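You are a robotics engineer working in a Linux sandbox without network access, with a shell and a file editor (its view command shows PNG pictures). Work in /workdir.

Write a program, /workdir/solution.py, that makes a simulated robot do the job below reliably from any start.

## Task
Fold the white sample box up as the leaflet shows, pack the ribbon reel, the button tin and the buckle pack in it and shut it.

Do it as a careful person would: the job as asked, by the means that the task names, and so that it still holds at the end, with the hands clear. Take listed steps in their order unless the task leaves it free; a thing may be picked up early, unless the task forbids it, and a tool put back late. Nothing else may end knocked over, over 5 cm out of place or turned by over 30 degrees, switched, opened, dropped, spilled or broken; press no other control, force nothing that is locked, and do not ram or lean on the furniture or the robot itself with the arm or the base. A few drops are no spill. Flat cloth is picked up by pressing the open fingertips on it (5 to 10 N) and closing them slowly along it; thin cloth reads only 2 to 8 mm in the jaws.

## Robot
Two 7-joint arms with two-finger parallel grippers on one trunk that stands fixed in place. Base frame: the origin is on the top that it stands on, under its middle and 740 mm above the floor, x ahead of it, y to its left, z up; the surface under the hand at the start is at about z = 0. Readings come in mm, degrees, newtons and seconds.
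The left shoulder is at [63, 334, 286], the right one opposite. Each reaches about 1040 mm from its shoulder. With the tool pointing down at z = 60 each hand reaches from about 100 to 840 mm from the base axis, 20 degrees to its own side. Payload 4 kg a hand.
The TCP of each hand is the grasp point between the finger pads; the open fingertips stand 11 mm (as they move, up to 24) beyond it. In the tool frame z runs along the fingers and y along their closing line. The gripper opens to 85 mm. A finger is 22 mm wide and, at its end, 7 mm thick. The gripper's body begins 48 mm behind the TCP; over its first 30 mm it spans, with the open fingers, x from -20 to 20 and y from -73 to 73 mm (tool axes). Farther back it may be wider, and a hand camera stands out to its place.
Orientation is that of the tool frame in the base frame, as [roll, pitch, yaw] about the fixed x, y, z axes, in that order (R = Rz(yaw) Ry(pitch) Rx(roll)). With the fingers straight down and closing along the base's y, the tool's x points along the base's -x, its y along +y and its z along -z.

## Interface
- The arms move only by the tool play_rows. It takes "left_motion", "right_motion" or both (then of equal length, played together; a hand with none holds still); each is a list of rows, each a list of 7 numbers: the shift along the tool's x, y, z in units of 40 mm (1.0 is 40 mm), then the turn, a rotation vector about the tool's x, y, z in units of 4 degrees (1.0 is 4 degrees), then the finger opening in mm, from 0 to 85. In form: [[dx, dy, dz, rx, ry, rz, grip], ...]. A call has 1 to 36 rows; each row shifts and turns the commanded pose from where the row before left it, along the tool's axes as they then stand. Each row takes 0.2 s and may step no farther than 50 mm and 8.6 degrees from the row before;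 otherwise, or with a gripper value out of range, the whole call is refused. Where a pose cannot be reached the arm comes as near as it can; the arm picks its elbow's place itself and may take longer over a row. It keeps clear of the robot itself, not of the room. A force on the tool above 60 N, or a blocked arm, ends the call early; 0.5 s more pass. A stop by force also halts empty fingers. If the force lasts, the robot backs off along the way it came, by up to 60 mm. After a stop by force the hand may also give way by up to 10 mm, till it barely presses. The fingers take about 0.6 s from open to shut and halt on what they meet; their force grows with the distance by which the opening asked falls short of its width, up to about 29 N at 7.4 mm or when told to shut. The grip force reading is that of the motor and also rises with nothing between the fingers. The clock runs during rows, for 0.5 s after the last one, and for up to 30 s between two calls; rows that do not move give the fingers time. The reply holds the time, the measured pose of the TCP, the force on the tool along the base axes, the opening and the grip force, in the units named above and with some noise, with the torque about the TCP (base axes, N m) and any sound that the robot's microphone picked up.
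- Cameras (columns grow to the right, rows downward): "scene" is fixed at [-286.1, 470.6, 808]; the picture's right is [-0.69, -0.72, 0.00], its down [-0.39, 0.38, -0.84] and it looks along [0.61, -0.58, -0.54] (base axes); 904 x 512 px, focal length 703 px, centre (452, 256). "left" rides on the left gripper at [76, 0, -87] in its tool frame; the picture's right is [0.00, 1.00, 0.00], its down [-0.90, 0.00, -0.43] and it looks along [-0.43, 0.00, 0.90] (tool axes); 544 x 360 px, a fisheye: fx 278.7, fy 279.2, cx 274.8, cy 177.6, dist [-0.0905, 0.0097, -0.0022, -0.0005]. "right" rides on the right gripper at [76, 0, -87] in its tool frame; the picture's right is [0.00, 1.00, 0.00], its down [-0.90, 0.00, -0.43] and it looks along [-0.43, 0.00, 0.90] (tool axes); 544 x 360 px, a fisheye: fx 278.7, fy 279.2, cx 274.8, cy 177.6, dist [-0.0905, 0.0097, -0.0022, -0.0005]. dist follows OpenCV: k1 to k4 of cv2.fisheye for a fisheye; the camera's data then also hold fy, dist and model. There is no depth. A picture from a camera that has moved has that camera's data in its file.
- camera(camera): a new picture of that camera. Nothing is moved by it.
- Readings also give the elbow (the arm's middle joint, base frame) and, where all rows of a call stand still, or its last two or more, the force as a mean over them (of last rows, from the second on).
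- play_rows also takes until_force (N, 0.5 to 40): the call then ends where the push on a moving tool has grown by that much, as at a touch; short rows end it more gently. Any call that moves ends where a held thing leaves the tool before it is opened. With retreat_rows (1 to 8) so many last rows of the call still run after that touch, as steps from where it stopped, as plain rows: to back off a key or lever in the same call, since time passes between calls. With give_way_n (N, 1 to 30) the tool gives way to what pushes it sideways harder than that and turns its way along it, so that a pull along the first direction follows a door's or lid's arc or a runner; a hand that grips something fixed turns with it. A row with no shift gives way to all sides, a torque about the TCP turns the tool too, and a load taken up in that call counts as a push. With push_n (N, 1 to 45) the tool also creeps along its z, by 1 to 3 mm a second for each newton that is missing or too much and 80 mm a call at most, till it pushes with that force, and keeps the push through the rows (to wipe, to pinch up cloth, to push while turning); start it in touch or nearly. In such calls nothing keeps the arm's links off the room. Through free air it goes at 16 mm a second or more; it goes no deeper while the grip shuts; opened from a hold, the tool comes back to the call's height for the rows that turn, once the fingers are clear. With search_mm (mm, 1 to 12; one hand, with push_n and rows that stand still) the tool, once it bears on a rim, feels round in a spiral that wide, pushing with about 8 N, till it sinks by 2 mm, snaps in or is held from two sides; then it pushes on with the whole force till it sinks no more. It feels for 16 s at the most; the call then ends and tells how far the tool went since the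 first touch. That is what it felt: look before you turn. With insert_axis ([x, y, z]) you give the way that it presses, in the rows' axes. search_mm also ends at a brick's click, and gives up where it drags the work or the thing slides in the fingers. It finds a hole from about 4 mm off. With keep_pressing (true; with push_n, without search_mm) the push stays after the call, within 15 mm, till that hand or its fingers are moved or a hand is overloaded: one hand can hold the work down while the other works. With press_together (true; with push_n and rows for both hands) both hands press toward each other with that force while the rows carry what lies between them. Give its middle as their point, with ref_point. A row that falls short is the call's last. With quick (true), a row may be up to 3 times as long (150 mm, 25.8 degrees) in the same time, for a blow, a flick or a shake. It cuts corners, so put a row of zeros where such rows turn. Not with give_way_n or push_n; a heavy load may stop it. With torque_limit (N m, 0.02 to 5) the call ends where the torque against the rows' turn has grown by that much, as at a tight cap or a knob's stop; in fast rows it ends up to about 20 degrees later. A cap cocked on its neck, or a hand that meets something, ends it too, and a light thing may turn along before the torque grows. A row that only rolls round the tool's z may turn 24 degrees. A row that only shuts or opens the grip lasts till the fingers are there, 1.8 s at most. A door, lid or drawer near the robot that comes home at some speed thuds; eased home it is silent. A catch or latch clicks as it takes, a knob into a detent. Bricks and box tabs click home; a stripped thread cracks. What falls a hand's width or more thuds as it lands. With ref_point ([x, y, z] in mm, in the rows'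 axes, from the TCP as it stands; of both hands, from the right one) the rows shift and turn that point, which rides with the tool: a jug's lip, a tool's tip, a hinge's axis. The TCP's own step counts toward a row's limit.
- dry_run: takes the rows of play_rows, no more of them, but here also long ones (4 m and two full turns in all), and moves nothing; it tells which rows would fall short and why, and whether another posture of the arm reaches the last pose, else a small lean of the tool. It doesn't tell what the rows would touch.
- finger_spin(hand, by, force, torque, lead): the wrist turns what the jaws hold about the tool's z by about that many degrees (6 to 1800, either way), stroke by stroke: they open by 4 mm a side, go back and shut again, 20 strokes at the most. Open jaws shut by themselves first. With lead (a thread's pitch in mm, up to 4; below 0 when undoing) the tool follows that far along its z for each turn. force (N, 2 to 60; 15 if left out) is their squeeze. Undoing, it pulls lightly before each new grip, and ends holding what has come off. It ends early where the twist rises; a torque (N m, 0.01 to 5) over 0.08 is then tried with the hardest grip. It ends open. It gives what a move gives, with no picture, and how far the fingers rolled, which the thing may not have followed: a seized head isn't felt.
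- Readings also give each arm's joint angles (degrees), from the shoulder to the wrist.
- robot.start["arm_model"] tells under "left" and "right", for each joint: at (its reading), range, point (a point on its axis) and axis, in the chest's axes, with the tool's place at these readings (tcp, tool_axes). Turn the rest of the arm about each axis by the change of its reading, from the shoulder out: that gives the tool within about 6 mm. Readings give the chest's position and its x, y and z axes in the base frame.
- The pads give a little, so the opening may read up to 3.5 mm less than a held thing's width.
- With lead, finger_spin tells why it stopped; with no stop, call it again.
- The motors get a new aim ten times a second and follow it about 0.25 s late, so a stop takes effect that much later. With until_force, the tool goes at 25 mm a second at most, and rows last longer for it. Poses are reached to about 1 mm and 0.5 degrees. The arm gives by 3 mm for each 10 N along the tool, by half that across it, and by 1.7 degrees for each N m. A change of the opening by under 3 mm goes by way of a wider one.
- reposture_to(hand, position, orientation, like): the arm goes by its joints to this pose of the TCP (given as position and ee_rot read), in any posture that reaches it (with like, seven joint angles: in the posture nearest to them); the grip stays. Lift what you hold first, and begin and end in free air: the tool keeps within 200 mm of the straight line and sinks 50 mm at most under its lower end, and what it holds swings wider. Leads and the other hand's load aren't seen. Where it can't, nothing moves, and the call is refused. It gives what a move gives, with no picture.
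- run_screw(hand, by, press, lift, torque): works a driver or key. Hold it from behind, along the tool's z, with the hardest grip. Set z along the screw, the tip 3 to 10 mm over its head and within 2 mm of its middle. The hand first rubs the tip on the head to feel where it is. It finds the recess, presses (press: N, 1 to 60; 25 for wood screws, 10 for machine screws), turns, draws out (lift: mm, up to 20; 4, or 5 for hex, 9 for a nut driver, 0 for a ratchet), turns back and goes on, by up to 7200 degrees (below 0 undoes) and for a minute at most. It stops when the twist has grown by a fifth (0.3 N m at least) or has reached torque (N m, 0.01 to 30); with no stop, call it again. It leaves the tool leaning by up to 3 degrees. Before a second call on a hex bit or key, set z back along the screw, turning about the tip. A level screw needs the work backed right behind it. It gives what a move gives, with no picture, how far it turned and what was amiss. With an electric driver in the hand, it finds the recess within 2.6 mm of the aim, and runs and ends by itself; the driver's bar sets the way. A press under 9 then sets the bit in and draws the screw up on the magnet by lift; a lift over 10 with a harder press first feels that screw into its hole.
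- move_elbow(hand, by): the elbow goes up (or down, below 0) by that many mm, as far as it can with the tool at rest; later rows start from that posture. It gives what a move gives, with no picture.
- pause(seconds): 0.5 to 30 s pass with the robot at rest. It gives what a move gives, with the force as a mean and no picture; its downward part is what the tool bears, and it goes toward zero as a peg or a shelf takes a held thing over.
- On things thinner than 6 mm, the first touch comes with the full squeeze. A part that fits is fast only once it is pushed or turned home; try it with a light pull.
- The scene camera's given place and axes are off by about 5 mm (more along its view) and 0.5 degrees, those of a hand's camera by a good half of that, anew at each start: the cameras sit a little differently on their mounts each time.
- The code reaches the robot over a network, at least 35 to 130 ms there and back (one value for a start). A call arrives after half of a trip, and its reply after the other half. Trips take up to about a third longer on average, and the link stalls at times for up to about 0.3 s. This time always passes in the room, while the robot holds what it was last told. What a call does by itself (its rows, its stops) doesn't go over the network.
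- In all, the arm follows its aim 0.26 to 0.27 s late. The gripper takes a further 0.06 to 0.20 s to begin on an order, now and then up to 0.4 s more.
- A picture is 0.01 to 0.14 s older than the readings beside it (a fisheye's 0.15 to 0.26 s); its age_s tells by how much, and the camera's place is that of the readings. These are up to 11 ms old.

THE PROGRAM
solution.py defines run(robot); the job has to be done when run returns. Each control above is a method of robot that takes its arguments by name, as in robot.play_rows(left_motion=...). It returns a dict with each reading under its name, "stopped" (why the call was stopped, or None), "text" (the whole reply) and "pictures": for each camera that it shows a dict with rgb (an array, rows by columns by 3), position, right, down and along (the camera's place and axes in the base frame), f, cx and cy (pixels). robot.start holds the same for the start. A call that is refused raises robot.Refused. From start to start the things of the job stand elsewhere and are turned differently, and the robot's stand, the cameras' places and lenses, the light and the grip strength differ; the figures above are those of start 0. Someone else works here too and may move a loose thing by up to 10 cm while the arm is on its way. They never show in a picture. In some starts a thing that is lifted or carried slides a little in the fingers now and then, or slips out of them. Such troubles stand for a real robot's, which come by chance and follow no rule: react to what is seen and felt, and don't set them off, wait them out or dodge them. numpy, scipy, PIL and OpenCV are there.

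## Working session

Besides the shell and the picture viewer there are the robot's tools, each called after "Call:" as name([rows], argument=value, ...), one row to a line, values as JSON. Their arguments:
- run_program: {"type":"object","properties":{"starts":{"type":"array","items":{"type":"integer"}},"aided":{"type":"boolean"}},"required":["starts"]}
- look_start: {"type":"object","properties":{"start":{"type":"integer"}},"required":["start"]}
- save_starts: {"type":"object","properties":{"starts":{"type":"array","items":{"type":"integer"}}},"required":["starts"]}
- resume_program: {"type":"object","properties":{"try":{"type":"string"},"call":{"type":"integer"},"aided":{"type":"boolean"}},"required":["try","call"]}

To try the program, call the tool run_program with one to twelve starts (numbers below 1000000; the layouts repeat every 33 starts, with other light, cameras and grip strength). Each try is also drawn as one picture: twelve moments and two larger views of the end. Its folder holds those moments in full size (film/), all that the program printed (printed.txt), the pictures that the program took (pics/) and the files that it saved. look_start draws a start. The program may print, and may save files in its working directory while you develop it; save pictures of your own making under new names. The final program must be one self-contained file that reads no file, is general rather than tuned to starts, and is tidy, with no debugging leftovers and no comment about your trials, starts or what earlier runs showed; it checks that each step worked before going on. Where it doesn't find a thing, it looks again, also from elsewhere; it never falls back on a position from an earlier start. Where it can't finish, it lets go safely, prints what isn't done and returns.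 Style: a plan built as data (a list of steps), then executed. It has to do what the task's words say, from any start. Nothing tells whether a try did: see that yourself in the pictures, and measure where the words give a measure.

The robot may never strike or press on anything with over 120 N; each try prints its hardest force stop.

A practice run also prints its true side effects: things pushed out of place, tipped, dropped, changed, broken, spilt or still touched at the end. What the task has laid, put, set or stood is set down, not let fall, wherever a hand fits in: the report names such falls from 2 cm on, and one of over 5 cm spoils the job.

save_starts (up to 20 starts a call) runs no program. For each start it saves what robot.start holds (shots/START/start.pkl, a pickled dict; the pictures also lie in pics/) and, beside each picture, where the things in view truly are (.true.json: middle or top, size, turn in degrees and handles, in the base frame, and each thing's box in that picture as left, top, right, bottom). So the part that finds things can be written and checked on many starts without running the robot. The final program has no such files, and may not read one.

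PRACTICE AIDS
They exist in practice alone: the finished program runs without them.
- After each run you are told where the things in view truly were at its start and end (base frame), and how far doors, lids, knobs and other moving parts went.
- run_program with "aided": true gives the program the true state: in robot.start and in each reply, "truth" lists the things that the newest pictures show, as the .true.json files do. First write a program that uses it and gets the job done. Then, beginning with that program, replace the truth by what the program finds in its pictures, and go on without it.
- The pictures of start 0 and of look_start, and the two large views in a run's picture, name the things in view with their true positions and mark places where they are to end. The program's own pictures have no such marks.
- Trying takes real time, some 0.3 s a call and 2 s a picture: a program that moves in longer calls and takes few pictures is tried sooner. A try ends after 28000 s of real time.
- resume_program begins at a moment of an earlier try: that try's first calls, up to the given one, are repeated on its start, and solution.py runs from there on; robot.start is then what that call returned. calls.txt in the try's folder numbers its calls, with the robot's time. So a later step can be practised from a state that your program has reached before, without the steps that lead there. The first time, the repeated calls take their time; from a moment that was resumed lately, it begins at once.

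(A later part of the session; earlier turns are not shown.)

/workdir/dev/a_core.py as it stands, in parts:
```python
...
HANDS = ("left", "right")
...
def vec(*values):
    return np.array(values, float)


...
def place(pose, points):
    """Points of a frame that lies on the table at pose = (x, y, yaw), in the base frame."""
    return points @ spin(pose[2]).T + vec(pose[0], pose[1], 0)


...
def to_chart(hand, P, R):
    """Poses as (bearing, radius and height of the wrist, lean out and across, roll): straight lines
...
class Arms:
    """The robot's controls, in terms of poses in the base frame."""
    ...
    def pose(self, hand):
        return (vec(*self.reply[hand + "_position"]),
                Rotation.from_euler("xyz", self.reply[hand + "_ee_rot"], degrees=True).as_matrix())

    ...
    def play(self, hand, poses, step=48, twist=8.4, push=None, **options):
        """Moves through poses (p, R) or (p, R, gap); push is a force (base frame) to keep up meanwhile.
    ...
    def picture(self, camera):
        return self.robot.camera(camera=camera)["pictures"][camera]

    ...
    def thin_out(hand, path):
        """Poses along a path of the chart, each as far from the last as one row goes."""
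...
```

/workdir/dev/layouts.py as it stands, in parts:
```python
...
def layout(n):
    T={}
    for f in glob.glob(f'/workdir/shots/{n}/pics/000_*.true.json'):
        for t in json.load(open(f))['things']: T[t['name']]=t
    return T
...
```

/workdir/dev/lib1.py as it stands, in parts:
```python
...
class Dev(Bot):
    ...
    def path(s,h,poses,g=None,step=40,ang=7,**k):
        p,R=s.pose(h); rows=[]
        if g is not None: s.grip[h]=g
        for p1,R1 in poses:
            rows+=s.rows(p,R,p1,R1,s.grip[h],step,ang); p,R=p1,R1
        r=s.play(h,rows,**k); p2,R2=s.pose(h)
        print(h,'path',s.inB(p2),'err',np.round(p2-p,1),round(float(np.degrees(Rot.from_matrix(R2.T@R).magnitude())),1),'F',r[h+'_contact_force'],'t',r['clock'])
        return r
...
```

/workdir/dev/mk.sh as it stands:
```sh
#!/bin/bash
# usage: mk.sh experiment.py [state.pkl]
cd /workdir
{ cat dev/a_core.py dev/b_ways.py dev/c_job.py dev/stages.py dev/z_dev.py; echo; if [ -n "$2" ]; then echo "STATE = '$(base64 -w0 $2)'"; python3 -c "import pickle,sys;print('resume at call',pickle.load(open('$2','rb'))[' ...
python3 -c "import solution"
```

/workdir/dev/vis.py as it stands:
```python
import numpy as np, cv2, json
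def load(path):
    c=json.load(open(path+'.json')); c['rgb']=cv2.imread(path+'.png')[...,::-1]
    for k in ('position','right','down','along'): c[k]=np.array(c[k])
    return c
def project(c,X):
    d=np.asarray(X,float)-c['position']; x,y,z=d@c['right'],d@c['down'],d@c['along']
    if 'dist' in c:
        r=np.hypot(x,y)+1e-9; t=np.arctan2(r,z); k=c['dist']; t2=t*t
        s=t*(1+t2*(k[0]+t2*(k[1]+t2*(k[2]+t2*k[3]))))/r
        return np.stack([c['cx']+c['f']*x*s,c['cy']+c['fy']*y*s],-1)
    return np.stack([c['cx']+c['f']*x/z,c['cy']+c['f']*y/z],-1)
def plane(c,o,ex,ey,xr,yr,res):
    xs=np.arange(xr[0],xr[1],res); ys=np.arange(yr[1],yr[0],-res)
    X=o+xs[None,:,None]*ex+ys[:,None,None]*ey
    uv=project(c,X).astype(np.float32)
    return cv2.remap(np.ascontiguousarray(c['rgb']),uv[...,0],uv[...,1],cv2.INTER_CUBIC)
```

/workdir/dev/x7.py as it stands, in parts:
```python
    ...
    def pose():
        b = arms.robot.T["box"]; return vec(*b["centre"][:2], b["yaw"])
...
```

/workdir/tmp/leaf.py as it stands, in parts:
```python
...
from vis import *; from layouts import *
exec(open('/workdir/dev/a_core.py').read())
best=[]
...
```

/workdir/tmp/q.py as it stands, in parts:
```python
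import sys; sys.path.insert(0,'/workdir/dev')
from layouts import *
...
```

```bash
cd /workdir; cat > dev/x8.py <<'E'
def run(robot):
    arms = Arms(robot)
    for hand in HANDS:
        here = to_chart(hand, *(v[None] for v in arms.pose(hand)))[0]
        up = here.copy(); up[2] = 690
        top = vec(here[0], 380, 750, 0, 0, here[5])
        arms.play(hand, arms.thin_out(hand, [here, up, top]))
    for hand in HANDS:
        here = to_chart(hand, *(v[None] for v in arms.pose(hand)))[0]
        for roll in (-120, 0, 120) if here[5] < 0 else (120, 0, -120):
            there = np.r_[here[:5], roll]
            arms.play(hand, arms.thin_out(hand, [here, there]))
            here = there
            time.sleep(0.4)
            arms.picture(hand)
    arms.picture("scene")
    pickle.dump({k: v for k, v in arms.reply.items() if k != "pictures"}, open("last.pkl", "wb"))
E
dev/mk.sh x8.py
```

```text
(no output)
```

Call:
run_program(starts=[33,34,35,36,38,42,43,47,49,50,55,64])

```text
start 33: the program ran to its end; ended at 25 s after 15 calls; force stops 0; side effects: none; picture: runs/048_start33/film.png
truly, at the start (base frame, mm): white sample box middle [462.0, -267.0, 2.0], turned 12.0 degrees; ribbon reel middle [793.0, -621.0, 19.0], turned 44.0 degrees; white sample box inside top [461.0, -265.0, 3.0], turned 12.0 degrees; button tin middle [735.0, -559.0, 18.0], turned 44.0 degrees; buckle pack middle [667.0, -488.0, 18.0], turned 44.0 degrees; sample box leaflet middle [281.0, -534.0, 133.0], turned 152.0 degrees; white sample box left front ear middle [366.0, -402.0, 2.0], turned to -0.0 degrees (shut 90.0, open 0.0); white sample box left side middle [342.0, -292.0, 2.0], turned to 0.0 degrees (shut 90.0, open 0.0); white sample box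 right lid wing middle [525.0, -26.0, 2.0], turned to 0.0 degrees (shut 90.0, open 0.0); white sample box wall top middle [491.0, -405.0, 2.0], turned to -0.0 degrees (shut 90.0, open 0.0); white sample box inner wall middle [497.0, -433.0, 2.0], turned to -0.0 degrees (shut 90.0, open 0.0); white sample box front wall middle [485.0, -377.0, 2.0], turned to -0.0 degrees (shut 90.0, open 0.0); white sample box right back ear middle [558.0, -132.0, 2.0], turned to 0.0 degrees (shut 90.0, open 0.0); white sample box lid middle [416.0, -52.0, 2.0], turned to -0.0 degrees (shut 90.0, open 0.0); white sample box lid flap middle [395.0, 48.0, 2.0], turned to 0.0 degrees (shut 90.0, open 0.0); white sample box back wall middle [438.0, -157.0, 2.0], turned to -0.0 degrees (shut 90.0, open 0.0)
truly, at the end (base frame, mm): white sample box middle [462.0, -267.0, 2.0], turned 12.0 degrees; ribbon reel middle [793.0, -621.0, 19.0], turned 44.0 degrees; white sample box inside top [461.0, -265.0, 3.0], turned 12.0 degrees; button tin middle [735.0, -559.0, 18.0], turned 44.0 degrees; buckle pack middle [667.0, -488.0, 18.0], turned 44.0 degrees; sample box leaflet middle [281.0, -534.0, 133.0], turned 152.0 degrees; white sample box lid flap middle [395.0, 48.0, 2.0], turned to 0.0 degrees (shut 90.0, open 0.0)
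truly, parts that move: white sample box left front ear turns from 90 (shut) to 0 (open) degrees: -0 at the start, -0 to -0 on the way, -0 at the end; white sample box left side turns from 90 (shut) to 0 (open) degrees: 0 at the start, 0 to 0 on the way, 0 at the end; white sample box right lid wing turns from 90 (shut) to 0 (open) degrees: 0 at the start, 0 to 0 on the way, 0 at the end; white sample box wall top turns from 90 (shut) to 0 (open) degrees: -0 at the start, -0 to -0 on the way, -0 at the end; white sample box inner wall turns from 90 (shut) to 0 (open) degrees: -0 at the start, -0 to -0 on the way, -0 at the end; white sample box front wall turns from 90 (shut) to 0 (open) degrees: -0 at the start, -0 to -0 on the way, -0 at the end; white sample box right back ear turns from 90 (shut) to 0 (open) degrees: 0 at the start, 0 to 0 on the way, 0 at the end; white sample box lid turns from 90 (shut) to 0 (open) degrees: -0 at the start, -0 to -0 on the way, -0 at the end

start 34: the program ran to its end; ended at 24 s after 15 calls; force stops 0; side effects: none; picture: runs/048_start34/film.png
truly, at the start (base frame, mm): white sample box middle [501.0, -284.0, 2.0], turned 76.0 degrees; ribbon reel middle [707.0, -631.0, 19.0], turned -23.0 degrees; white sample box inside top [499.0, -284.0, 3.0], turned 76.0 degrees; button tin middle [740.0, -553.0, 18.0], turned -23.0 degrees; buckle pack middle [778.0, -463.0, 18.0], turned -23.0 degrees; white sample box right lid wing middle [312.0, -122.0, 2.0], turned to 0.0 degrees (shut 90.0, open 0.0); white sample box right back ear middle [422.0, -139.0, 2.0], turned to 0.0 degrees (shut 90.0, open 0.0); sample box leaflet middle [270.0, -576.0, 133.0], turned 139.0 degrees; white sample box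 left side middle [471.0, -403.0, 2.0], turned to 0.0 degrees (shut 90.0, open 0.0); white sample box left back ear middle [363.0, -376.0, 2.0], turned to 0.0 degrees (shut 90.0, open 0.0); white sample box right side middle [530.0, -166.0, 2.0], turned to 0.0 degrees (shut 90.0, open 0.0); white sample box lid middle [288.0, -232.0, 2.0], turned to 0.0 degrees (shut 90.0, open 0.0); white sample box back wall middle [392.0, -257.0, 2.0], turned to -0.0 degrees (shut 90.0, open 0.0); white sample box left front ear middle [580.0, -430.0, 2.0], turned to -0.0 degrees (shut 90.0, open 0.0); white sample box left lid wing middle [258.0, -339.0, 2.0], turned to 0.0 degrees (shut 90.0, open 0.0); white sample box lid flap middle [188.0, -207.0, 2.0], turned to 0.0 degrees (shut 90.0, open 0.0)
truly, at the end (base frame, mm): white sample box middle [501.0, -284.0, 2.0], turned 76.0 degrees; ribbon reel middle [707.0, -631.0, 19.0], turned -23.0 degrees; white sample box inside top [499.0, -284.0, 3.0], turned 76.0 degrees; button tin middle [740.0, -553.0, 18.0], turned -23.0 degrees; buckle pack middle [778.0, -463.0, 18.0], turned -23.0 degrees; sample box leaflet middle [270.0, -576.0, 133.0], turned 139.0 degrees; white sample box left side middle [471.0, -403.0, 2.0], turned to 0.0 degrees (shut 90.0, open 0.0); white sample box left back ear middle [363.0, -376.0, 2.0], turned to 0.0 degrees (shut 90.0, open 0.0)
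truly, parts that move: white sample box right lid wing turns from 90 (shut) to 0 (open) degrees: 0 at the start, 0 to 0 on the way, 0 at the end; white sample box right back ear turns from 90 (shut) to 0 (open) degrees: 0 at the start, 0 to 0 on the way, 0 at the end; white sample box left side turns from 90 (shut) to 0 (open) degrees: 0 at the start, 0 to 0 on the way, 0 at the end; white sample box left back ear turns from 90 (shut) to 0 (open) degrees: 0 at the start, 0 to 0 on the way, 0 at the end; white sample box right side turns from 90 (shut) to 0 (open) degrees: 0 at the start, 0 to 0 on the way, 0 at the end; white sample box lid turns from 90 (shut) to 0 (open) degrees: 0 at the start, 0 to 0 on the way, 0 at the end; white sample box back wall turns from 90 (shut) to 0 (open) degrees: -0 at the start, -0 to -0 on the way, -0 at the end; white sample box left front ear turns from 90 (shut) to 0 (open) degrees: -0 at the start, -0 to -0 on the way, -0 at the end

start 35: the program ran to its end; ended at 24 s after 15 calls; force stops 0; side effects: none; picture: runs/048_start35/film.png
truly, at the start (base frame, mm): white sample box middle [184.0, 99.0, 2.0], turned -10.0 degrees; ribbon reel middle [252.0, -173.0, 19.0], turned 81.0 degrees; white sample box inside top [184.0, 101.0, 3.0], turned -10.0 degrees; button tin middle [168.0, -160.0, 18.0], turned 81.0 degrees; buckle pack middle [72.0, -145.0, 18.0], turned 81.0 degrees; white sample box right side middle [305.0, 78.0, 2.0], turned to 0.0 degrees (shut 90.0, open 0.0); white sample box right back ear middle [324.0, 189.0, 2.0], turned to 0.0 degrees (shut 90.0, open 0.0); white sample box right front ear middle [285.0, -32.0, 2.0], turned to -0.0 degrees (shut 90.0, open 0.0);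 white sample box right lid wing middle [333.0, 299.0, 2.0], turned to 0.0 degrees (shut 90.0, open 0.0); white sample box back wall middle [203.0, 210.0, 2.0], turned to -0.0 degrees (shut 90.0, open 0.0); white sample box front wall middle [165.0, -11.0, 2.0], turned to -0.0 degrees (shut 90.0, open 0.0); white sample box wall top middle [160.0, -40.0, 2.0], turned to -0.0 degrees (shut 90.0, open 0.0)
truly, at the end (base frame, mm): white sample box middle [184.0, 99.0, 2.0], turned -10.0 degrees; ribbon reel middle [252.0, -173.0, 19.0], turned 81.0 degrees; white sample box inside top [184.0, 101.0, 3.0], turned -10.0 degrees; button tin middle [168.0, -160.0, 18.0], turned 81.0 degrees; buckle pack middle [72.0, -145.0, 18.0], turned 81.0 degrees; white sample box right back ear middle [324.0, 189.0, 2.0], turned to 0.0 degrees (shut 90.0, open 0.0); white sample box right side middle [305.0, 78.0, 2.0], turned to 0.0 degrees (shut 90.0, open 0.0)
truly, parts that move: white sample box right side turns from 90 (shut) to 0 (open) degrees: 0 at the start, 0 to 0 on the way, 0 at the end; white sample box right back ear turns from 90 (shut) to 0 (open) degrees: 0 at the start, 0 to 0 on the way, 0 at the end; white sample box right front ear turns from 90 (shut) to 0 (open) degrees: -0 at the start, -0 to -0 on the way, -0 at the end; white sample box right lid wing turns from 90 (shut) to 0 (open) degrees: 0 at the start, 0 to 0 on the way, 0 at the end; white sample box back wall turns from 90 (shut) to 0 (open) degrees: -0 at the start, -0 to -0 on the way, -0 at the end; white sample box front wall turns from 90 (shut) to 0 (open) degrees: -0 at the start, -0 to -0 on the way, -0 at the end; white sample box wall top turns from 90 (shut) to 0 (open) degrees: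 -0 at the start, -0 to -0 on the way, -0 at the end

start 36: the program ran to its end; ended at 23 s after 15 calls; force stops 0; side effects: none; picture: runs/048_start36/film.png
truly, at the start (base frame, mm): white sample box middle [295.0, 423.0, 2.0], turned 140.0 degrees; ribbon reel middle [529.0, 639.0, 19.0], turned -120.0 degrees; white sample box inside top [294.0, 422.0, 3.0], turned 140.0 degrees; button tin middle [602.0, 596.0, 18.0], turned -120.0 degrees; buckle pack middle [687.0, 546.0, 18.0], turned -120.0 degrees; white sample box inner wall middle [404.0, 552.0, 2.0], turned to -0.0 degrees (shut 90.0, open 0.0); white sample box wall top middle [386.0, 531.0, 2.0], turned to -0.0 degrees (shut 90.0, open 0.0); sample box leaflet middle [533.0, 175.0, 133.0], turned -138.0 degrees; white sample box front wall middle [368.0, 509.0, 2.0], turned to -0.0 degrees (shut 90.0, open 0.0); white sample box left front ear middle [461.0, 430.0, 2.0], turned to -0.0 degrees (shut 90.0, open 0.0); trimmings board middle [611.0, 591.0, 5.0], turned -120.0 degrees; white sample box right front ear middle [274.0, 588.0, 2.0], turned to -0.0 degrees (shut 90.0, open 0.0); white sample box left lid wing middle [237.0, 181.0, 2.0], turned to 0.0 degrees (shut 90.0, open 0.0); white sample box left side middle [388.0, 344.0, 2.0], turned to 0.0 degrees (shut 90.0, open 0.0); white sample box left back ear middle [316.0, 259.0, 2.0], turned to 0.0 degrees (shut 90.0, open 0.0); white sample box right side middle [202.0, 502.0, 2.0], turned to 0.0 degrees (shut 90.0, open 0.0)
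truly, at the end (base frame, mm): white sample box middle [295.0, 423.0, 2.0], turned 140.0 degrees; ribbon reel middle [529.0, 639.0, 19.0], turned -120.0 degrees; white sample box inside top [294.0, 422.0, 3.0], turned 140.0 degrees; button tin middle [602.0, 596.0, 18.0], turned -120.0 degrees; buckle pack middle [687.0, 546.0, 18.0], turned -120.0 degrees; white sample box wall top middle [386.0, 531.0, 2.0], turned to -0.0 degrees (shut 90.0, open 0.0); white sample box front wall middle [368.0, 509.0, 2.0], turned to -0.0 degrees (shut 90.0, open 0.0); white sample box inner wall middle [404.0, 552.0, 2.0], turned to -0.0 degrees (shut 90.0, open 0.0)
truly, parts that move: white sample box inner wall turns from 90 (shut) to 0 (open) degrees: -0 at the start, -0 to -0 on the way, -0 at the end; white sample box wall top turns from 90 (shut) to 0 (open) degrees: -0 at the start, -0 to -0 on the way, -0 at the end; white sample box front wall turns from 90 (shut) to 0 (open) degrees: -0 at the start, -0 to -0 on the way, -0 at the end; white sample box left front ear turns from 90 (shut) to 0 (open) degrees: -0 at the start, -0 to -0 on the way, -0 at the end; white sample box right front ear turns from 90 (shut) to 0 (open) degrees: -0 at the start, -0 to -0 on the way, -0 at the end; white sample box left lid wing turns from 90 (shut) to 0 (open) degrees: 0 at the start, 0 to 0 on the way, 0 at the end; white sample box left side turns from 90 (shut) to 0 (open) degrees: 0 at the start, 0 to 0 on the way, 0 at the end; white sample box left back ear turns from 90 (shut) to 0 (open) degrees: 0 at the start, 0 to 0 on the way, 0 at the end

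start 38: the program ran to its end; ended at 22 s after 15 calls; force stops 0; side effects: none; picture: runs/048_start38/film.png
truly, at the start (base frame, mm): white sample box middle [321.0, 434.0, 2.0], turned 105.0 degrees; ribbon reel middle [478.0, 697.0, 19.0], turned -135.0 degrees; white sample box inside top [319.0, 434.0, 3.0], turned 105.0 degrees; button tin middle [538.0, 637.0, 18.0], turned -135.0 degrees; buckle pack middle [607.0, 568.0, 18.0], turned -135.0 degrees; white sample box right front ear middle [398.0, 581.0, 2.0], turned to -0.0 degrees (shut 90.0, open 0.0); white sample box inner wall middle [485.0, 478.0, 2.0], turned to -0.0 degrees (shut 90.0, open 0.0); white sample box wall top middle [457.0, 470.0, 2.0], turned to -0.0 degrees (shut 90.0, open 0.0); white sample box front wall middle [429.0, 463.0, 2.0], turned to -0.0 degrees (shut 90.0, open 0.0); sample box leaflet middle [553.0, 112.0, 133.0], turned -121.0 degrees; trimmings board middle [545.0, 630.0, 5.0], turned -135.0 degrees; white sample box right side middle [289.0, 552.0, 2.0], turned to 0.0 degrees (shut 90.0, open 0.0); white sample box left front ear middle [461.0, 345.0, 2.0], turned to -0.0 degrees (shut 90.0, open 0.0); white sample box left side middle [352.0, 316.0, 2.0], turned to 0.0 degrees (shut 90.0, open 0.0); white sample box right back ear middle [182.0, 523.0, 2.0], turned to 0.0 degrees (shut 90.0, open 0.0); white sample box back wall middle [212.0, 405.0, 2.0], turned to -0.0 degrees (shut 90.0, open 0.0)
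truly, at the end (base frame, mm): white sample box middle [321.0, 434.0, 2.0], turned 105.0 degrees; ribbon reel middle [478.0, 697.0, 19.0], turned -135.0 degrees; white sample box inside top [319.0, 434.0, 3.0], turned 105.0 degrees; button tin middle [538.0, 637.0, 18.0], turned -135.0 degrees; buckle pack middle [607.0, 568.0, 18.0], turned -135.0 degrees; white sample box front wall middle [429.0, 463.0, 2.0], turned to -0.0 degrees (shut 90.0, open 0.0); white sample box right front ear middle [398.0, 581.0, 2.0], turned to -0.0 degrees (shut 90.0, open 0.0); white sample box wall top middle [457.0, 470.0, 2.0], turned to -0.0 degrees (shut 90.0, open 0.0)
truly, parts that move: white sample box right front ear turns from 90 (shut) to 0 (open) degrees: -0 at the start, -0 to -0 on the way, -0 at the end; white sample box inner wall turns from 90 (shut) to 0 (open) degrees: -0 at the start, -0 to -0 on the way, -0 at the end; white sample box wall top turns from 90 (shut) to 0 (open) degrees: -0 at the start, -0 to -0 on the way, -0 at the end; white sample box front wall turns from 90 (shut) to 0 (open) degrees: -0 at the start, -0 to -0 on the way, -0 at the end; white sample box right side turns from 90 (shut) to 0 (open) degrees: 0 at the start, 0 to 0 on the way, 0 at the end; white sample box left front ear turns from 90 (shut) to 0 (open) degrees: -0 at the start, -0 to -0 on the way, -0 at the end; white sample box left side turns from 90 (shut) to 0 (open) degrees: 0 at the start, 0 to 0 on the way, 0 at the end; white sample box right back ear turns from 90 (shut) to 0 (open) degrees: 0 at the start, 0 to 0 on the way, 0 at the end

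start 42: the program ran to its end; ended at 24 s after 15 calls; force stops 0; side effects: none; picture: runs/048_start42/film.png
truly, at the start (base frame, mm): white sample box middle [162.0, -148.0, 2.0], turned -165.0 degrees; ribbon reel middle [256.0, 178.0, 19.0], turned 105.0 degrees; white sample box inside top [163.0, -149.0, 3.0], turned -165.0 degrees; button tin middle [174.0, 156.0, 18.0], turned 105.0 degrees; buckle pack middle [79.0, 131.0, 18.0], turned 105.0 degrees; sample box leaflet middle [522.0, -162.0, 133.0], turned -110.0 degrees; white sample box left back ear middle [310.0, -223.0, 2.0], turned to 0.0 degrees (shut 90.0, open 0.0); white sample box left side middle [280.0, -115.0, 2.0], turned to 0.0 degrees (shut 90.0, open 0.0); teal t-shirt middle [528.0, 304.0, 36.0]; sample basket middle [520.0, 300.0, 30.0], turned -90.0 degrees; white sample box left lid wing middle [329.0, -332.0, 2.0], turned to 0.0 degrees (shut 90.0, open 0.0); white sample box left front ear middle [250.0, -7.0, 2.0], turned to -0.0 degrees (shut 90.0, open 0.0); white sample box back wall middle [192.0, -256.0, 2.0], turned to -0.0 degrees (shut 90.0, open 0.0); trimmings board middle [164.0, 154.0, 5.0], turned 105.0 degrees; white sample box lid middle [220.0, -359.0, 2.0], turned to 0.0 degrees (shut 90.0, open 0.0); white sample box front wall middle [132.0, -39.0, 2.0], turned to -0.0 degrees (shut 90.0, open 0.0)
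truly, at the end (base frame, mm): white sample box middle [162.0, -148.0, 2.0], turned -165.0 degrees; ribbon reel middle [256.0, 178.0, 19.0], turned 105.0 degrees; white sample box inside top [163.0, -149.0, 3.0], turned -165.0 degrees; button tin middle [174.0, 156.0, 18.0], turned 105.0 degrees; buckle pack middle [79.0, 131.0, 18.0], turned 105.0 degrees; sample box leaflet middle [522.0, -162.0, 133.0], turned -110.0 degrees; teal t-shirt middle [528.0, 304.0, 36.0]
truly, parts that move: white sample box left back ear turns from 90 (shut) to 0 (open) degrees: 0 at the start, 0 to 0 on the way, 0 at the end; white sample box left side turns from 90 (shut) to 0 (open) degrees: 0 at the start, 0 to 0 on the way, 0 at the end; white sample box left lid wing turns from 90 (shut) to 0 (open) degrees: 0 at the start, 0 to 0 on the way, 0 at the end; white sample box left front ear turns from 90 (shut) to 0 (open) degrees: -0 at the start, -0 to -0 on the way, -0 at the end; white sample box back wall turns from 90 (shut) to 0 (open) degrees: -0 at the start, -0 to -0 on the way, -0 at the end; white sample box lid turns from 90 (shut) to 0 (open) degrees: 0 at the start, 0 to 0 on the way, 0 at the end; white sample box front wall turns from 90 (shut) to 0 (open) degrees: -0 at the start, -0 to -0 on the way, -0 at the end; white sample box wall top turns from 90 (shut) to 0 (open) degrees: -0 at the start, -0 to -0 on the way, -0 at the end

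start 43: the program ran to its end; ended at 23 s after 15 calls; force stops 0; side effects: none; picture: runs/048_start43/film.png
truly, at the start (base frame, mm): white sample box middle [124.0, 124.0, 2.0], turned 118.0 degrees; ribbon reel middle [327.0, 296.0, 19.0], turned 23.0 degrees; white sample box inside top [122.0, 124.0, 3.0], turned 118.0 degrees; button tin middle [294.0, 375.0, 18.0], turned 23.0 degrees; buckle pack middle [255.0, 465.0, 18.0], turned 23.0 degrees; sample box leaflet middle [380.0, -97.0, 133.0], turned -147.0 degrees; white sample box left front ear middle [280.0, 69.0, 2.0], turned to -0.0 degrees (shut 90.0, open 0.0); trimmings board middle [290.0, 384.0, 5.0], turned 23.0 degrees; white sample box left side middle [181.0, 16.0, 2.0], turned to 0.0 degrees (shut 90.0, open 0.0); white sample box inner wall middle [274.0, 204.0, 2.0], turned to -0.0 degrees (shut 90.0, open 0.0); white sample box wall top middle [248.0, 190.0, 2.0], turned to -0.0 degrees (shut 90.0, open 0.0); white sample box front wall middle [223.0, 177.0, 2.0], turned to -0.0 degrees (shut 90.0, open 0.0); white sample box left back ear middle [82.0, -36.0, 2.0], turned to 0.0 degrees (shut 90.0, open 0.0); teal t-shirt middle [659.0, 195.0, 36.0]
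truly, at the end (base frame, mm): white sample box middle [124.0, 124.0, 2.0], turned 118.0 degrees; ribbon reel middle [327.0, 296.0, 19.0], turned 23.0 degrees; white sample box inside top [122.0, 124.0, 3.0], turned 118.0 degrees; button tin middle [294.0, 375.0, 18.0], turned 23.0 degrees; buckle pack middle [255.0, 465.0, 18.0], turned 23.0 degrees; sample box leaflet middle [380.0, -97.0, 133.0], turned -147.0 degrees
truly, parts that move: white sample box left front ear turns from 90 (shut) to 0 (open) degrees: -0 at the start, -0 to -0 on the way, -0 at the end; white sample box left side turns from 90 (shut) to 0 (open) degrees: 0 at the start, 0 to 0 on the way, 0 at the end; white sample box inner wall turns from 90 (shut) to 0 (open) degrees: -0 at the start, -0 to -0 on the way, -0 at the end; white sample box wall top turns from 90 (shut) to 0 (open) degrees: -0 at the start, -0 to -0 on the way, -0 at the end; white sample box front wall turns from 90 (shut) to 0 (open) degrees: -0 at the start, -0 to -0 on the way, -0 at the end; white sample box left back ear turns from 90 (shut) to 0 (open) degrees: 0 at the start, 0 to 0 on the way, 0 at the end

start 47: the program ran to its end; ended at 23 s after 15 calls; force stops 0; side effects: none; picture: runs/048_start47/film.png
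truly, at the start (base frame, mm): white sample box middle [40.0, -162.0, 2.0], turned 5.0 degrees; ribbon reel middle [202.0, -506.0, 19.0], turned 158.0 degrees; white sample box inside top [40.0, -161.0, 3.0], turned 5.0 degrees; button tin middle [170.0, -585.0, 18.0], turned 158.0 degrees; buckle pack middle [133.0, -676.0, 18.0], turned 158.0 degrees; trimmings board middle [166.0, -594.0, 5.0], turned 158.0 degrees; white sample box right back ear middle [152.0, -40.0, 2.0], turned to 0.0 degrees (shut 90.0, open 0.0); white sample box right side middle [162.0, -152.0, 2.0], turned to 0.0 degrees (shut 90.0, open 0.0); white sample box right front ear middle [172.0, -264.0, 2.0], turned to -0.0 degrees (shut 90.0, open 0.0); white sample box right lid wing middle [132.0, 69.0, 2.0], turned to 0.0 degrees (shut 90.0, open 0.0); teal t-shirt middle [-278.0, -654.0, 36.0]; sample basket middle [-270.0, -650.0, 30.0], turned 90.0 degrees
truly, at the end (base frame, mm): white sample box middle [40.0, -162.0, 2.0], turned 5.0 degrees; ribbon reel middle [202.0, -506.0, 19.0], turned 158.0 degrees; white sample box inside top [40.0, -161.0, 3.0], turned 5.0 degrees; button tin middle [170.0, -585.0, 18.0], turned 158.0 degrees; buckle pack middle [133.0, -676.0, 18.0], turned 158.0 degrees
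truly, parts that move: white sample box right back ear turns from 90 (shut) to 0 (open) degrees: 0 at the start, 0 to 0 on the way, 0 at the end; white sample box right side turns from 90 (shut) to 0 (open) degrees: 0 at the start, 0 to 0 on the way, 0 at the end; white sample box right front ear turns from 90 (shut) to 0 (open) degrees: -0 at the start, -0 to -0 on the way, -0 at the end; white sample box right lid wing turns from 90 (shut) to 0 (open) degrees: 0 at the start, 0 to 0 on the way, 0 at the end

start 49: the program ran to its end; ended at 24 s after 15 calls; force stops 0; side effects: none; picture: runs/048_start49/film.png
truly, at the start (base frame, mm): white sample box middle [106.0, 165.0, 2.0], turned -10.0 degrees; ribbon reel middle [234.0, -118.0, 19.0], turned 99.0 degrees; white sample box inside top [107.0, 167.0, 3.0], turned -10.0 degrees; button tin middle [150.0, -132.0, 18.0], turned 99.0 degrees; buckle pack middle [53.0, -147.0, 18.0], turned 99.0 degrees; white sample box right lid wing middle [255.0, 365.0, 2.0], turned to 0.0 degrees (shut 90.0, open 0.0); white sample box right back ear middle [246.0, 254.0, 2.0], turned to 0.0 degrees (shut 90.0, open 0.0); white sample box right side middle [227.0, 144.0, 2.0], turned to 0.0 degrees (shut 90.0, open 0.0); white sample box lid middle [144.0, 381.0, 2.0], turned to 0.0 degrees (shut 90.0, open 0.0); white sample box back wall middle [126.0, 276.0, 2.0], turned to -0.0 degrees (shut 90.0, open 0.0); white sample box lid flap middle [162.0, 482.0, 2.0], turned to 0.0 degrees (shut 90.0, open 0.0); white sample box right front ear middle [207.0, 34.0, 2.0], turned to -0.0 degrees (shut 90.0, open 0.0); trimmings board middle [140.0, -133.0, 5.0], turned 99.0 degrees
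truly, at the end (base frame, mm): white sample box middle [106.0, 165.0, 2.0], turned -10.0 degrees; ribbon reel middle [234.0, -118.0, 19.0], turned 99.0 degrees; white sample box inside top [107.0, 167.0, 3.0], turned -10.0 degrees; button tin middle [150.0, -132.0, 18.0], turned 99.0 degrees; buckle pack middle [53.0, -147.0, 18.0], turned 99.0 degrees
truly, parts that move: white sample box right lid wing turns from 90 (shut) to 0 (open) degrees: 0 at the start, 0 to 0 on the way, 0 at the end; white sample box right back ear turns from 90 (shut) to 0 (open) degrees: 0 at the start, 0 to 0 on the way, 0 at the end; white sample box right side turns from 90 (shut) to 0 (open) degrees: 0 at the start, 0 to 0 on the way, 0 at the end; white sample box lid turns from 90 (shut) to 0 (open) degrees: 0 at the start, 0 to 0 on the way, 0 at the end; white sample box back wall turns from 90 (shut) to 0 (open) degrees: -0 at the start, -0 to -0 on the way, -0 at the end; white sample box lid flap turns from 90 (shut) to 0 (open) degrees: 0 at the start, 0 to 0 on the way, 0 at the end; white sample box right front ear turns from 90 (shut) to 0 (open) degrees: -0 at the start, -0 to -0 on the way, -0 at the end

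start 50: the program ran to its end; ended at 24 s after 15 calls; force stops 0; side effects: none; picture: runs/048_start50/film.png
truly, at the start (base frame, mm): white sample box middle [267.0, -305.0, 2.0], turned 11.0 degrees; ribbon reel middle [283.0, -792.0, 19.0], turned 32.0 degrees; white sample box inside top [266.0, -304.0, 3.0], turned 11.0 degrees; button tin middle [238.0, -720.0, 18.0], turned 32.0 degrees; buckle pack middle [186.0, -637.0, 18.0], turned 32.0 degrees; white sample box right lid wing middle [335.0, -66.0, 2.0], turned to 0.0 degrees (shut 90.0, open 0.0); white sample box right back ear middle [366.0, -173.0, 2.0], turned to 0.0 degrees (shut 90.0, open 0.0); trimmings board middle [232.0, -712.0, 5.0], turned 32.0 degrees; teal t-shirt middle [-128.0, -804.0, 36.0]; sample basket middle [-120.0, -800.0, 30.0], turned 90.0 degrees; white sample box right side middle [387.0, -283.0, 2.0], turned to 0.0 degrees (shut 90.0, open 0.0); white sample box lid middle [226.0, -90.0, 2.0], turned to 0.0 degrees (shut 90.0, open 0.0); white sample box back wall middle [246.0, -195.0, 2.0], turned to -0.0 degrees (shut 90.0, open 0.0); white sample box left front ear middle [168.0, -439.0, 2.0], turned to -0.0 degrees (shut 90.0, open 0.0); white sample box lid flap middle [207.0, 11.0, 2.0], turned to 0.0 degrees (shut 90.0, open 0.0); white sample box inner wall middle [298.0, -472.0, 2.0], turned to -0.0 degrees (shut 90.0, open 0.0)
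truly, at the end (base frame, mm): white sample box middle [267.0, -305.0, 2.0], turned 11.0 degrees; ribbon reel middle [283.0, -792.0, 19.0], turned 32.0 degrees; white sample box inside top [266.0, -304.0, 3.0], turned 11.0 degrees; button tin middle [238.0, -720.0, 18.0], turned 32.0 degrees; buckle pack middle [186.0, -637.0, 18.0], turned 32.0 degrees
truly, parts that move: white sample box right lid wing turns from 90 (shut) to 0 (open) degrees: 0 at the start, 0 to 0 on the way, 0 at the end; white sample box right back ear turns from 90 (shut) to 0 (open) degrees: 0 at the start, 0 to 0 on the way, 0 at the end; white sample box right side turns from 90 (shut) to 0 (open) degrees: 0 at the start, 0 to 0 on the way, 0 at the end; white sample box lid turns from 90 (shut) to 0 (open) degrees: 0 at the start, 0 to 0 on the way, 0 at the end; white sample box back wall turns from 90 (shut) to 0 (open) degrees: -0 at the start, -0 to -0 on the way, -0 at the end; white sample box left front ear turns from 90 (shut) to 0 (open) degrees: -0 at the start, -0 to -0 on the way, -0 at the end; white sample box lid flap turns from 90 (shut) to 0 (open) degrees: 0 at the start, 0 to 0 on the way, 0 at the end; white sample box inner wall turns from 90 (shut) to 0 (open) degrees: -0 at the start, -0 to -0 on the way, -0 at the end

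start 55: the program ran to its end; ended at 24 s after 15 calls; force stops 0; side effects: none; picture: runs/048_start55/film.png
truly, at the start (base frame, mm): white sample box middle [120.0, 161.0, 2.0], turned 176.0 degrees; ribbon reel middle [213.0, 630.0, 19.0], turned -165.0 degrees; white sample box inside top [120.0, 159.0, 3.0], turned 176.0 degrees; button tin middle [235.0, 547.0, 18.0], turned -165.0 degrees; buckle pack middle [261.0, 453.0, 18.0], turned -165.0 degrees; sample box leaflet middle [502.0, 124.0, 133.0], turned -110.0 degrees; teal t-shirt middle [528.0, 604.0, 36.0]; sample basket middle [520.0, 600.0, 30.0], turned -90.0 degrees; white sample box left back ear middle [235.0, 42.0, 2.0], turned to 0.0 degrees (shut 90.0, open 0.0); white sample box left side middle [242.0, 154.0, 2.0], turned to 0.0 degrees (shut 90.0, open 0.0); white sample box left lid wing middle [218.0, -68.0, 2.0], turned to 0.0 degrees (shut 90.0, open 0.0); white sample box left front ear middle [249.0, 266.0, 2.0], turned to -0.0 degrees (shut 90.0, open 0.0); white sample box back wall middle [113.0, 49.0, 2.0], turned to -0.0 degrees (shut 90.0, open 0.0); white sample box lid middle [107.0, -58.0, 2.0], turned to 0.0 degrees (shut 90.0, open 0.0); trimmings board middle [238.0, 538.0, 5.0], turned -165.0 degrees; white sample box front wall middle [127.0, 273.0, 2.0], turned to -0.0 degrees (shut 90.0, open 0.0)
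truly, at the end (base frame, mm): white sample box middle [120.0, 161.0, 2.0], turned 176.0 degrees; ribbon reel middle [213.0, 630.0, 19.0], turned -165.0 degrees; white sample box inside top [120.0, 159.0, 3.0], turned 176.0 degrees; button tin middle [235.0, 547.0, 18.0], turned -165.0 degrees; buckle pack middle [261.0, 453.0, 18.0], turned -165.0 degrees; teal t-shirt middle [528.0, 604.0, 36.0]; sample box leaflet middle [502.0, 124.0, 133.0], turned -110.0 degrees; white sample box left lid wing middle [218.0, -68.0, 2.0], turned to 0.0 degrees (shut 90.0, open 0.0)
truly, parts that move: white sample box left back ear turns from 90 (shut) to 0 (open) degrees: 0 at the start, 0 to 0 on the way, 0 at the end; white sample box left side turns from 90 (shut) to 0 (open) degrees: 0 at the start, 0 to 0 on the way, 0 at the end; white sample box left lid wing turns from 90 (shut) to 0 (open) degrees: 0 at the start, 0 to 0 on the way, 0 at the end; white sample box left front ear turns from 90 (shut) to 0 (open) degrees: -0 at the start, -0 to -0 on the way, -0 at the end; white sample box back wall turns from 90 (shut) to 0 (open) degrees: -0 at the start, -0 to -0 on the way, -0 at the end; white sample box lid turns from 90 (shut) to 0 (open) degrees: 0 at the start, 0 to 0 on the way, 0 at the end; white sample box front wall turns from 90 (shut) to 0 (open) degrees: -0 at the start, -0 to -0 on the way, -0 at the end; white sample box wall top turns from 90 (shut) to 0 (open) degrees: -0 at the start, -0 to -0 on the way, -0 at the end

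start 64: the program ran to its end; ended at 23 s after 15 calls; force stops 0; side effects: none; picture: runs/048_start64/film.png
truly, at the start (base frame, mm): white sample box middle [111.0, 131.0, 2.0], turned 128.0 degrees; ribbon reel middle [461.0, 431.0, 19.0], turned 110.0 degrees; white sample box inside top [110.0, 130.0, 3.0], turned 128.0 degrees; button tin middle [381.0, 402.0, 18.0], turned 110.0 degrees; buckle pack middle [289.0, 368.0, 18.0], turned 110.0 degrees; sample box leaflet middle [339.0, -110.0, 133.0], turned -130.0 degrees; white sample box left front ear middle [275.0, 105.0, 2.0], turned to -0.0 degrees (shut 90.0, open 0.0); trimmings board middle [372.0, 398.0, 5.0], turned 110.0 degrees; white sample box left side middle [187.0, 35.0, 2.0], turned to 0.0 degrees (shut 90.0, open 0.0); white sample box wall top middle [222.0, 219.0, 2.0], turned to -0.0 degrees (shut 90.0, open 0.0); white sample box inner wall middle [244.0, 236.0, 2.0], turned to -0.0 degrees (shut 90.0, open 0.0); white sample box front wall middle [199.0, 201.0, 2.0], turned to -0.0 degrees (shut 90.0, open 0.0); white sample box left back ear middle [99.0, -34.0, 2.0], turned to 0.0 degrees (shut 90.0, open 0.0); teal t-shirt middle [659.0, 195.0, 36.0]; sample basket middle [651.0, 198.0, 30.0], turned -135.0 degrees; white sample box back wall middle [23.0, 61.0, 2.0], turned to -0.0 degrees (shut 90.0, open 0.0)
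truly, at the end (base frame, mm): white sample box middle [111.0, 131.0, 2.0], turned 128.0 degrees; ribbon reel middle [461.0, 431.0, 19.0], turned 110.0 degrees; white sample box inside top [110.0, 130.0, 3.0], turned 128.0 degrees; button tin middle [381.0, 402.0, 18.0], turned 110.0 degrees; buckle pack middle [289.0, 368.0, 18.0], turned 110.0 degrees; sample box leaflet middle [339.0, -110.0, 133.0], turned -130.0 degrees; trimmings board middle [372.0, 398.0, 5.0], turned 110.0 degrees
truly, parts that move: white sample box left front ear turns from 90 (shut) to 0 (open) degrees: -0 at the start, -0 to -0 on the way, -0 at the end; white sample box left side turns from 90 (shut) to 0 (open) degrees: 0 at the start, 0 to 0 on the way, 0 at the end; white sample box wall top turns from 90 (shut) to 0 (open) degrees: -0 at the start, -0 to -0 on the way, -0 at the end; white sample box inner wall turns from 90 (shut) to 0 (open) degrees: -0 at the start, -0 to -0 on the way, -0 at the end; white sample box front wall turns from 90 (shut) to 0 (open) degrees: -0 at the start, -0 to -0 on the way, -0 at the end; white sample box left back ear turns from 90 (shut) to 0 (open) degrees: 0 at the start, 0 to 0 on the way, 0 at the end; white sample box back wall turns from 90 (shut) to 0 (open) degrees: -0 at the start, -0 to -0 on the way, -0 at the end
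```

```bash
cd /workdir; ls runs/048_start43 runs/048_start43/pics; cat > tmp/sheet.py <<'E'
import sys,glob,cv2,numpy as np
fs=[f for a in sys.argv[2:] for f in sorted(glob.glob(a))]
k=int(sys.argv[1])
ims=[cv2.resize(cv2.imread(f),(544,360) if 'scene' not in f else (544,308)) for f in fs]
ims=[np.pad(i,((0,360-len(i)),(0,0),(0,0))) for i in ims]
for i,f in zip(ims,fs): cv2.putText(i,f.split('/')[-1][:-4],(5,15),0,0.5,(0,255,255),1)
while len(ims)%k: ims.append(ims[0]*0)
cv2.imwrite('/workdir/tmp/sheet.png',np.vstack([np.hstack(ims[i:i+k]) for i in range(0,len(ims),k)]))
E
python3 tmp/sheet.py 3 'runs/048_start43/pics/*.png'
```

```text
runs/048_start43:
calls.txt
film
film.png
last.pkl
pics
printed.txt
solution.py

runs/048_start43/pics:
000_left.json
000_left.png
000_right.json
000_right.png
000_scene.json
000_scene.png
004_left.json
004_left.png
007_left.json
007_left.png
010_left.json
010_left.png
012_right.json
012_right.png
015_right.json
015_right.png
017_right.json
017_right.png
018_scene.json
018_scene.png
```

View /workdir/tmp/sheet.png

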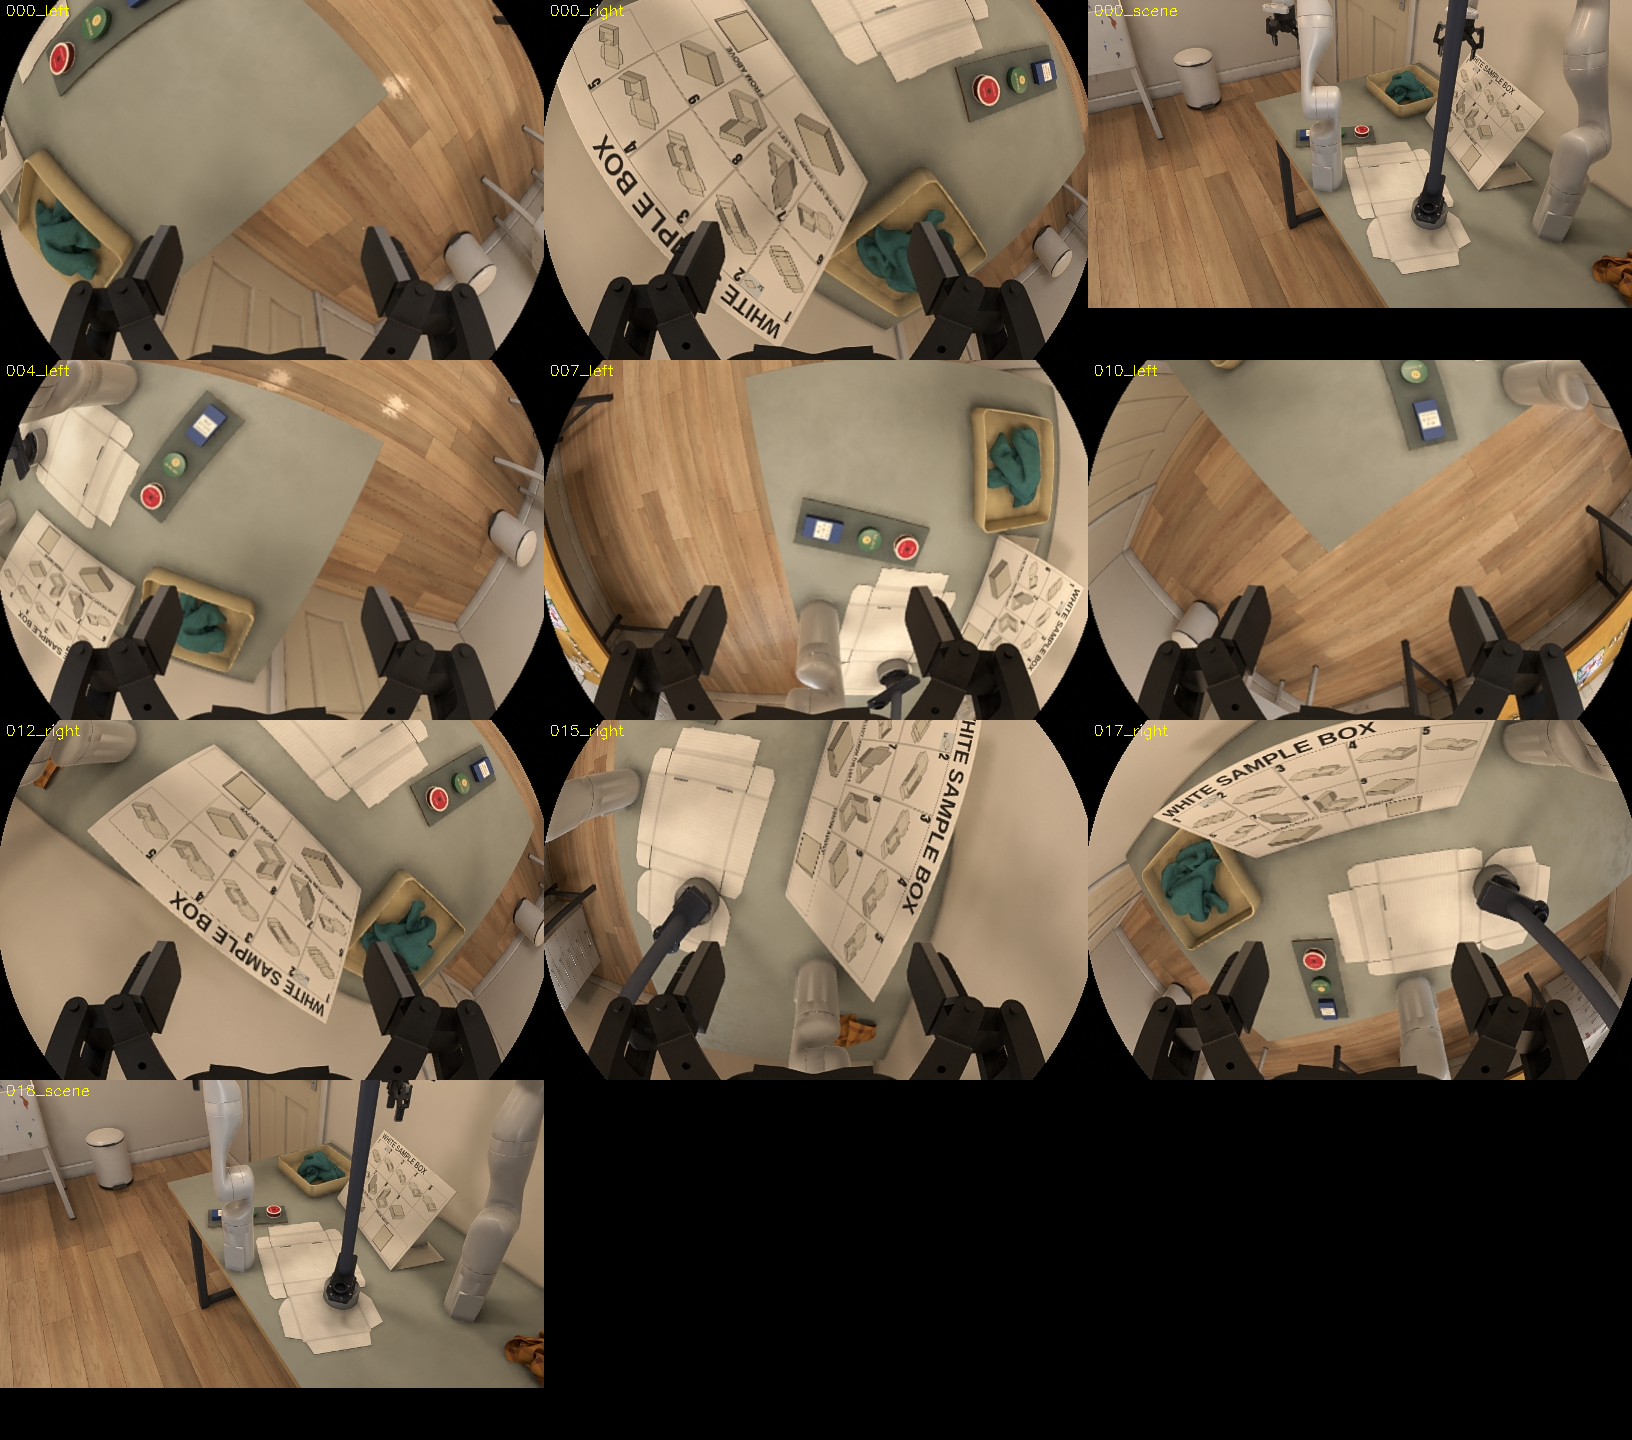

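```bash
cd /workdir
cat > tmp/col.py <<'E'
import sys,glob; sys.path.insert(0,'/workdir/dev')
import numpy as np, cv2
from vis import *; from layouts import *
exec(open('/workdir/dev/a_core.py').read())
np.set_printoptions(precision=2,suppress=True,linewidth=200)
rows=[]
for n in (33,34,35,36,38,42,43,47,49,50,55,64):
    T=layout(n%33); b=T['white sample box']; pose=vec(*b['centre'][:2],b['yaw']); tiles=[]
    for cam in ('left','right','scene'):
        H=np.zeros((120,120)); tab=[];wh=[]
        for f in sorted(glob.glob(f'runs/048_start{n}/pics/*_{cam}.png')):
            c=load(f[:-4]); im=np.log(cv2.blur(c['rgb'].astype(np.float32),(5,5))+4)
            F=np.stack([im[...,1],im[...,0]-im[...,1],im[...,2]-im[...,1]],-1)
            ok=F[...,0]>np.log(60)
            H+=np.histogram2d(F[ok][:,2],F[ok][:,1],120,((-0.55,0.15),(-0.2,0.5)))[0]
            for pts,out in ((vec(*[(s*175,y,0) for s in (1,-1) for y in range(-140,290,10)]),tab),(vec(*[(x,y,3) for x in range(-80,81,20) for y in range(-140,290,20)]),wh)):
                P=place(pose,pts); uv=project(c,P).round().astype(int); h,w=ok.shape
                k=(uv[:,0]>30)&(uv[:,0]<w-30)&(uv[:,1]>0)&(uv[:,1]<(220 if cam!='scene' else h))&((P-c['position'])@c['along']>0)
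                out+=list(F[uv[k,1],uv[k,0]])
        im=cv2.applyColorMap((np.log1p(H)/np.log1p(H.max())*255).astype(np.uint8),cv2.COLORMAP_JET)
        im=cv2.resize(im,(240,240),interpolation=cv2.INTER_NEAREST)
        s=f'{n} {cam:5}'
        for d,col in ((tab,(0,0,0)),(wh,(255,255,255))):
            if len(d)>10:
                m=np.median(d,0); s+=f' {np.exp(m[0]):.0f} {m[1:]}'
                cv2.circle(im,(int((m[1]+0.2)/0.7*240),int((m[2]+0.55)/0.7*240)),4,col,1)
        print(s); cv2.putText(im,f'{n} {cam}',(5,15),0,0.5,(255,255,255),1); tiles.append(im)
    rows.append(np.hstack(tiles))
cv2.imwrite('tmp/col.png',np.vstack([np.hstack(rows[i:i+2]) for i in range(0,12,2)]))
E
python3 tmp/col.py
```

```text
33 left  143 [ 0.08 -0.17] 209 [ 0.1  -0.13]
33 right 151 [ 0.06 -0.16] 217 [ 0.09 -0.14]
33 scene 142 [ 0.05 -0.17] 218 [ 0.07 -0.14]
34 left  183 [ 0.02 -0.13] 243 [ 0.01 -0.08]
34 right 167 [ 0.06 -0.19] 238 [ 0.05 -0.14]
34 scene 152 [ 0.07 -0.15] 223 [ 0.08 -0.11]
35 left  152 [ 0.21 -0.29] 234 [ 0.08 -0.14]
35 right 145 [ 0.13 -0.19] 215 [ 0.07 -0.12]
35 scene 132 [ 0.13 -0.17] 211 [ 0.11 -0.15]
36 left  136 [ 0.06 -0.14] 195 [ 0.08 -0.12]
36 right 169 [ 0.05 -0.12] 234 [ 0.07 -0.1 ]
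36 scene 127 [ 0.05 -0.16] 210 [ 0.06 -0.12]
38 left  160 [ 0.04 -0.12] 225 [ 0.07 -0.1 ]
38 right 163 [ 0.12 -0.15] 216 [ 0.15 -0.14]
38 scene 158 [ 0.08 -0.15] 212 [ 0.12 -0.12]
42 left  169 [ 0.09 -0.14] 230 [ 0.1  -0.12]
42 right 170 [ 0.11 -0.17] 233 [ 0.1  -0.16]
42 scene 162 [ 0.07 -0.16] 229 [ 0.09 -0.13]
43 left  142 [ 0.11 -0.18] 195 [ 0.1  -0.16]
43 right 147 [ 0.08 -0.19] 190 [ 0.12 -0.17]
43 scene 136 [ 0.08 -0.19] 177 [ 0.12 -0.17]
47 left  171 [ 0.1  -0.16] 226 [ 0.1  -0.13]
47 right 152 [ 0.07 -0.15] 130 [ 0.13 -0.17]
47 scene 158 [ 0.07 -0.13] 216 [ 0.08 -0.1 ]
49 left  177 [ 0.15 -0.2 ] 237 [ 0.09 -0.15]
49 right 177 [ 0.09 -0.16] 230 [ 0.05 -0.09]
49 scene 161 [ 0.08 -0.17] 184 [ 0.12 -0.16]
50 left  188 [ 0.07 -0.1 ] 254 [ 0.02 -0.05]
50 right 142 [ 0.09 -0.07] 245 [-0.01 -0.  ]
50 scene 183 [ 0.03 -0.06] 259 [ 0. -0.]
55 left  173 [ 0.06 -0.15] 250 [ 0.03 -0.11]
55 right 161 [ 0.04 -0.15] 237 [ 0.05 -0.11]
55 scene 149 [ 0.13 -0.22] 226 [ 0.08 -0.12]
64 left  115 [ 0.14 -0.21] 185 [ 0.16 -0.17]
64 right 156 [-0.   -0.13] 211 [ 0.03 -0.11]
64 scene 162 [ 0.05 -0.16] 205 [ 0.08 -0.13]
```

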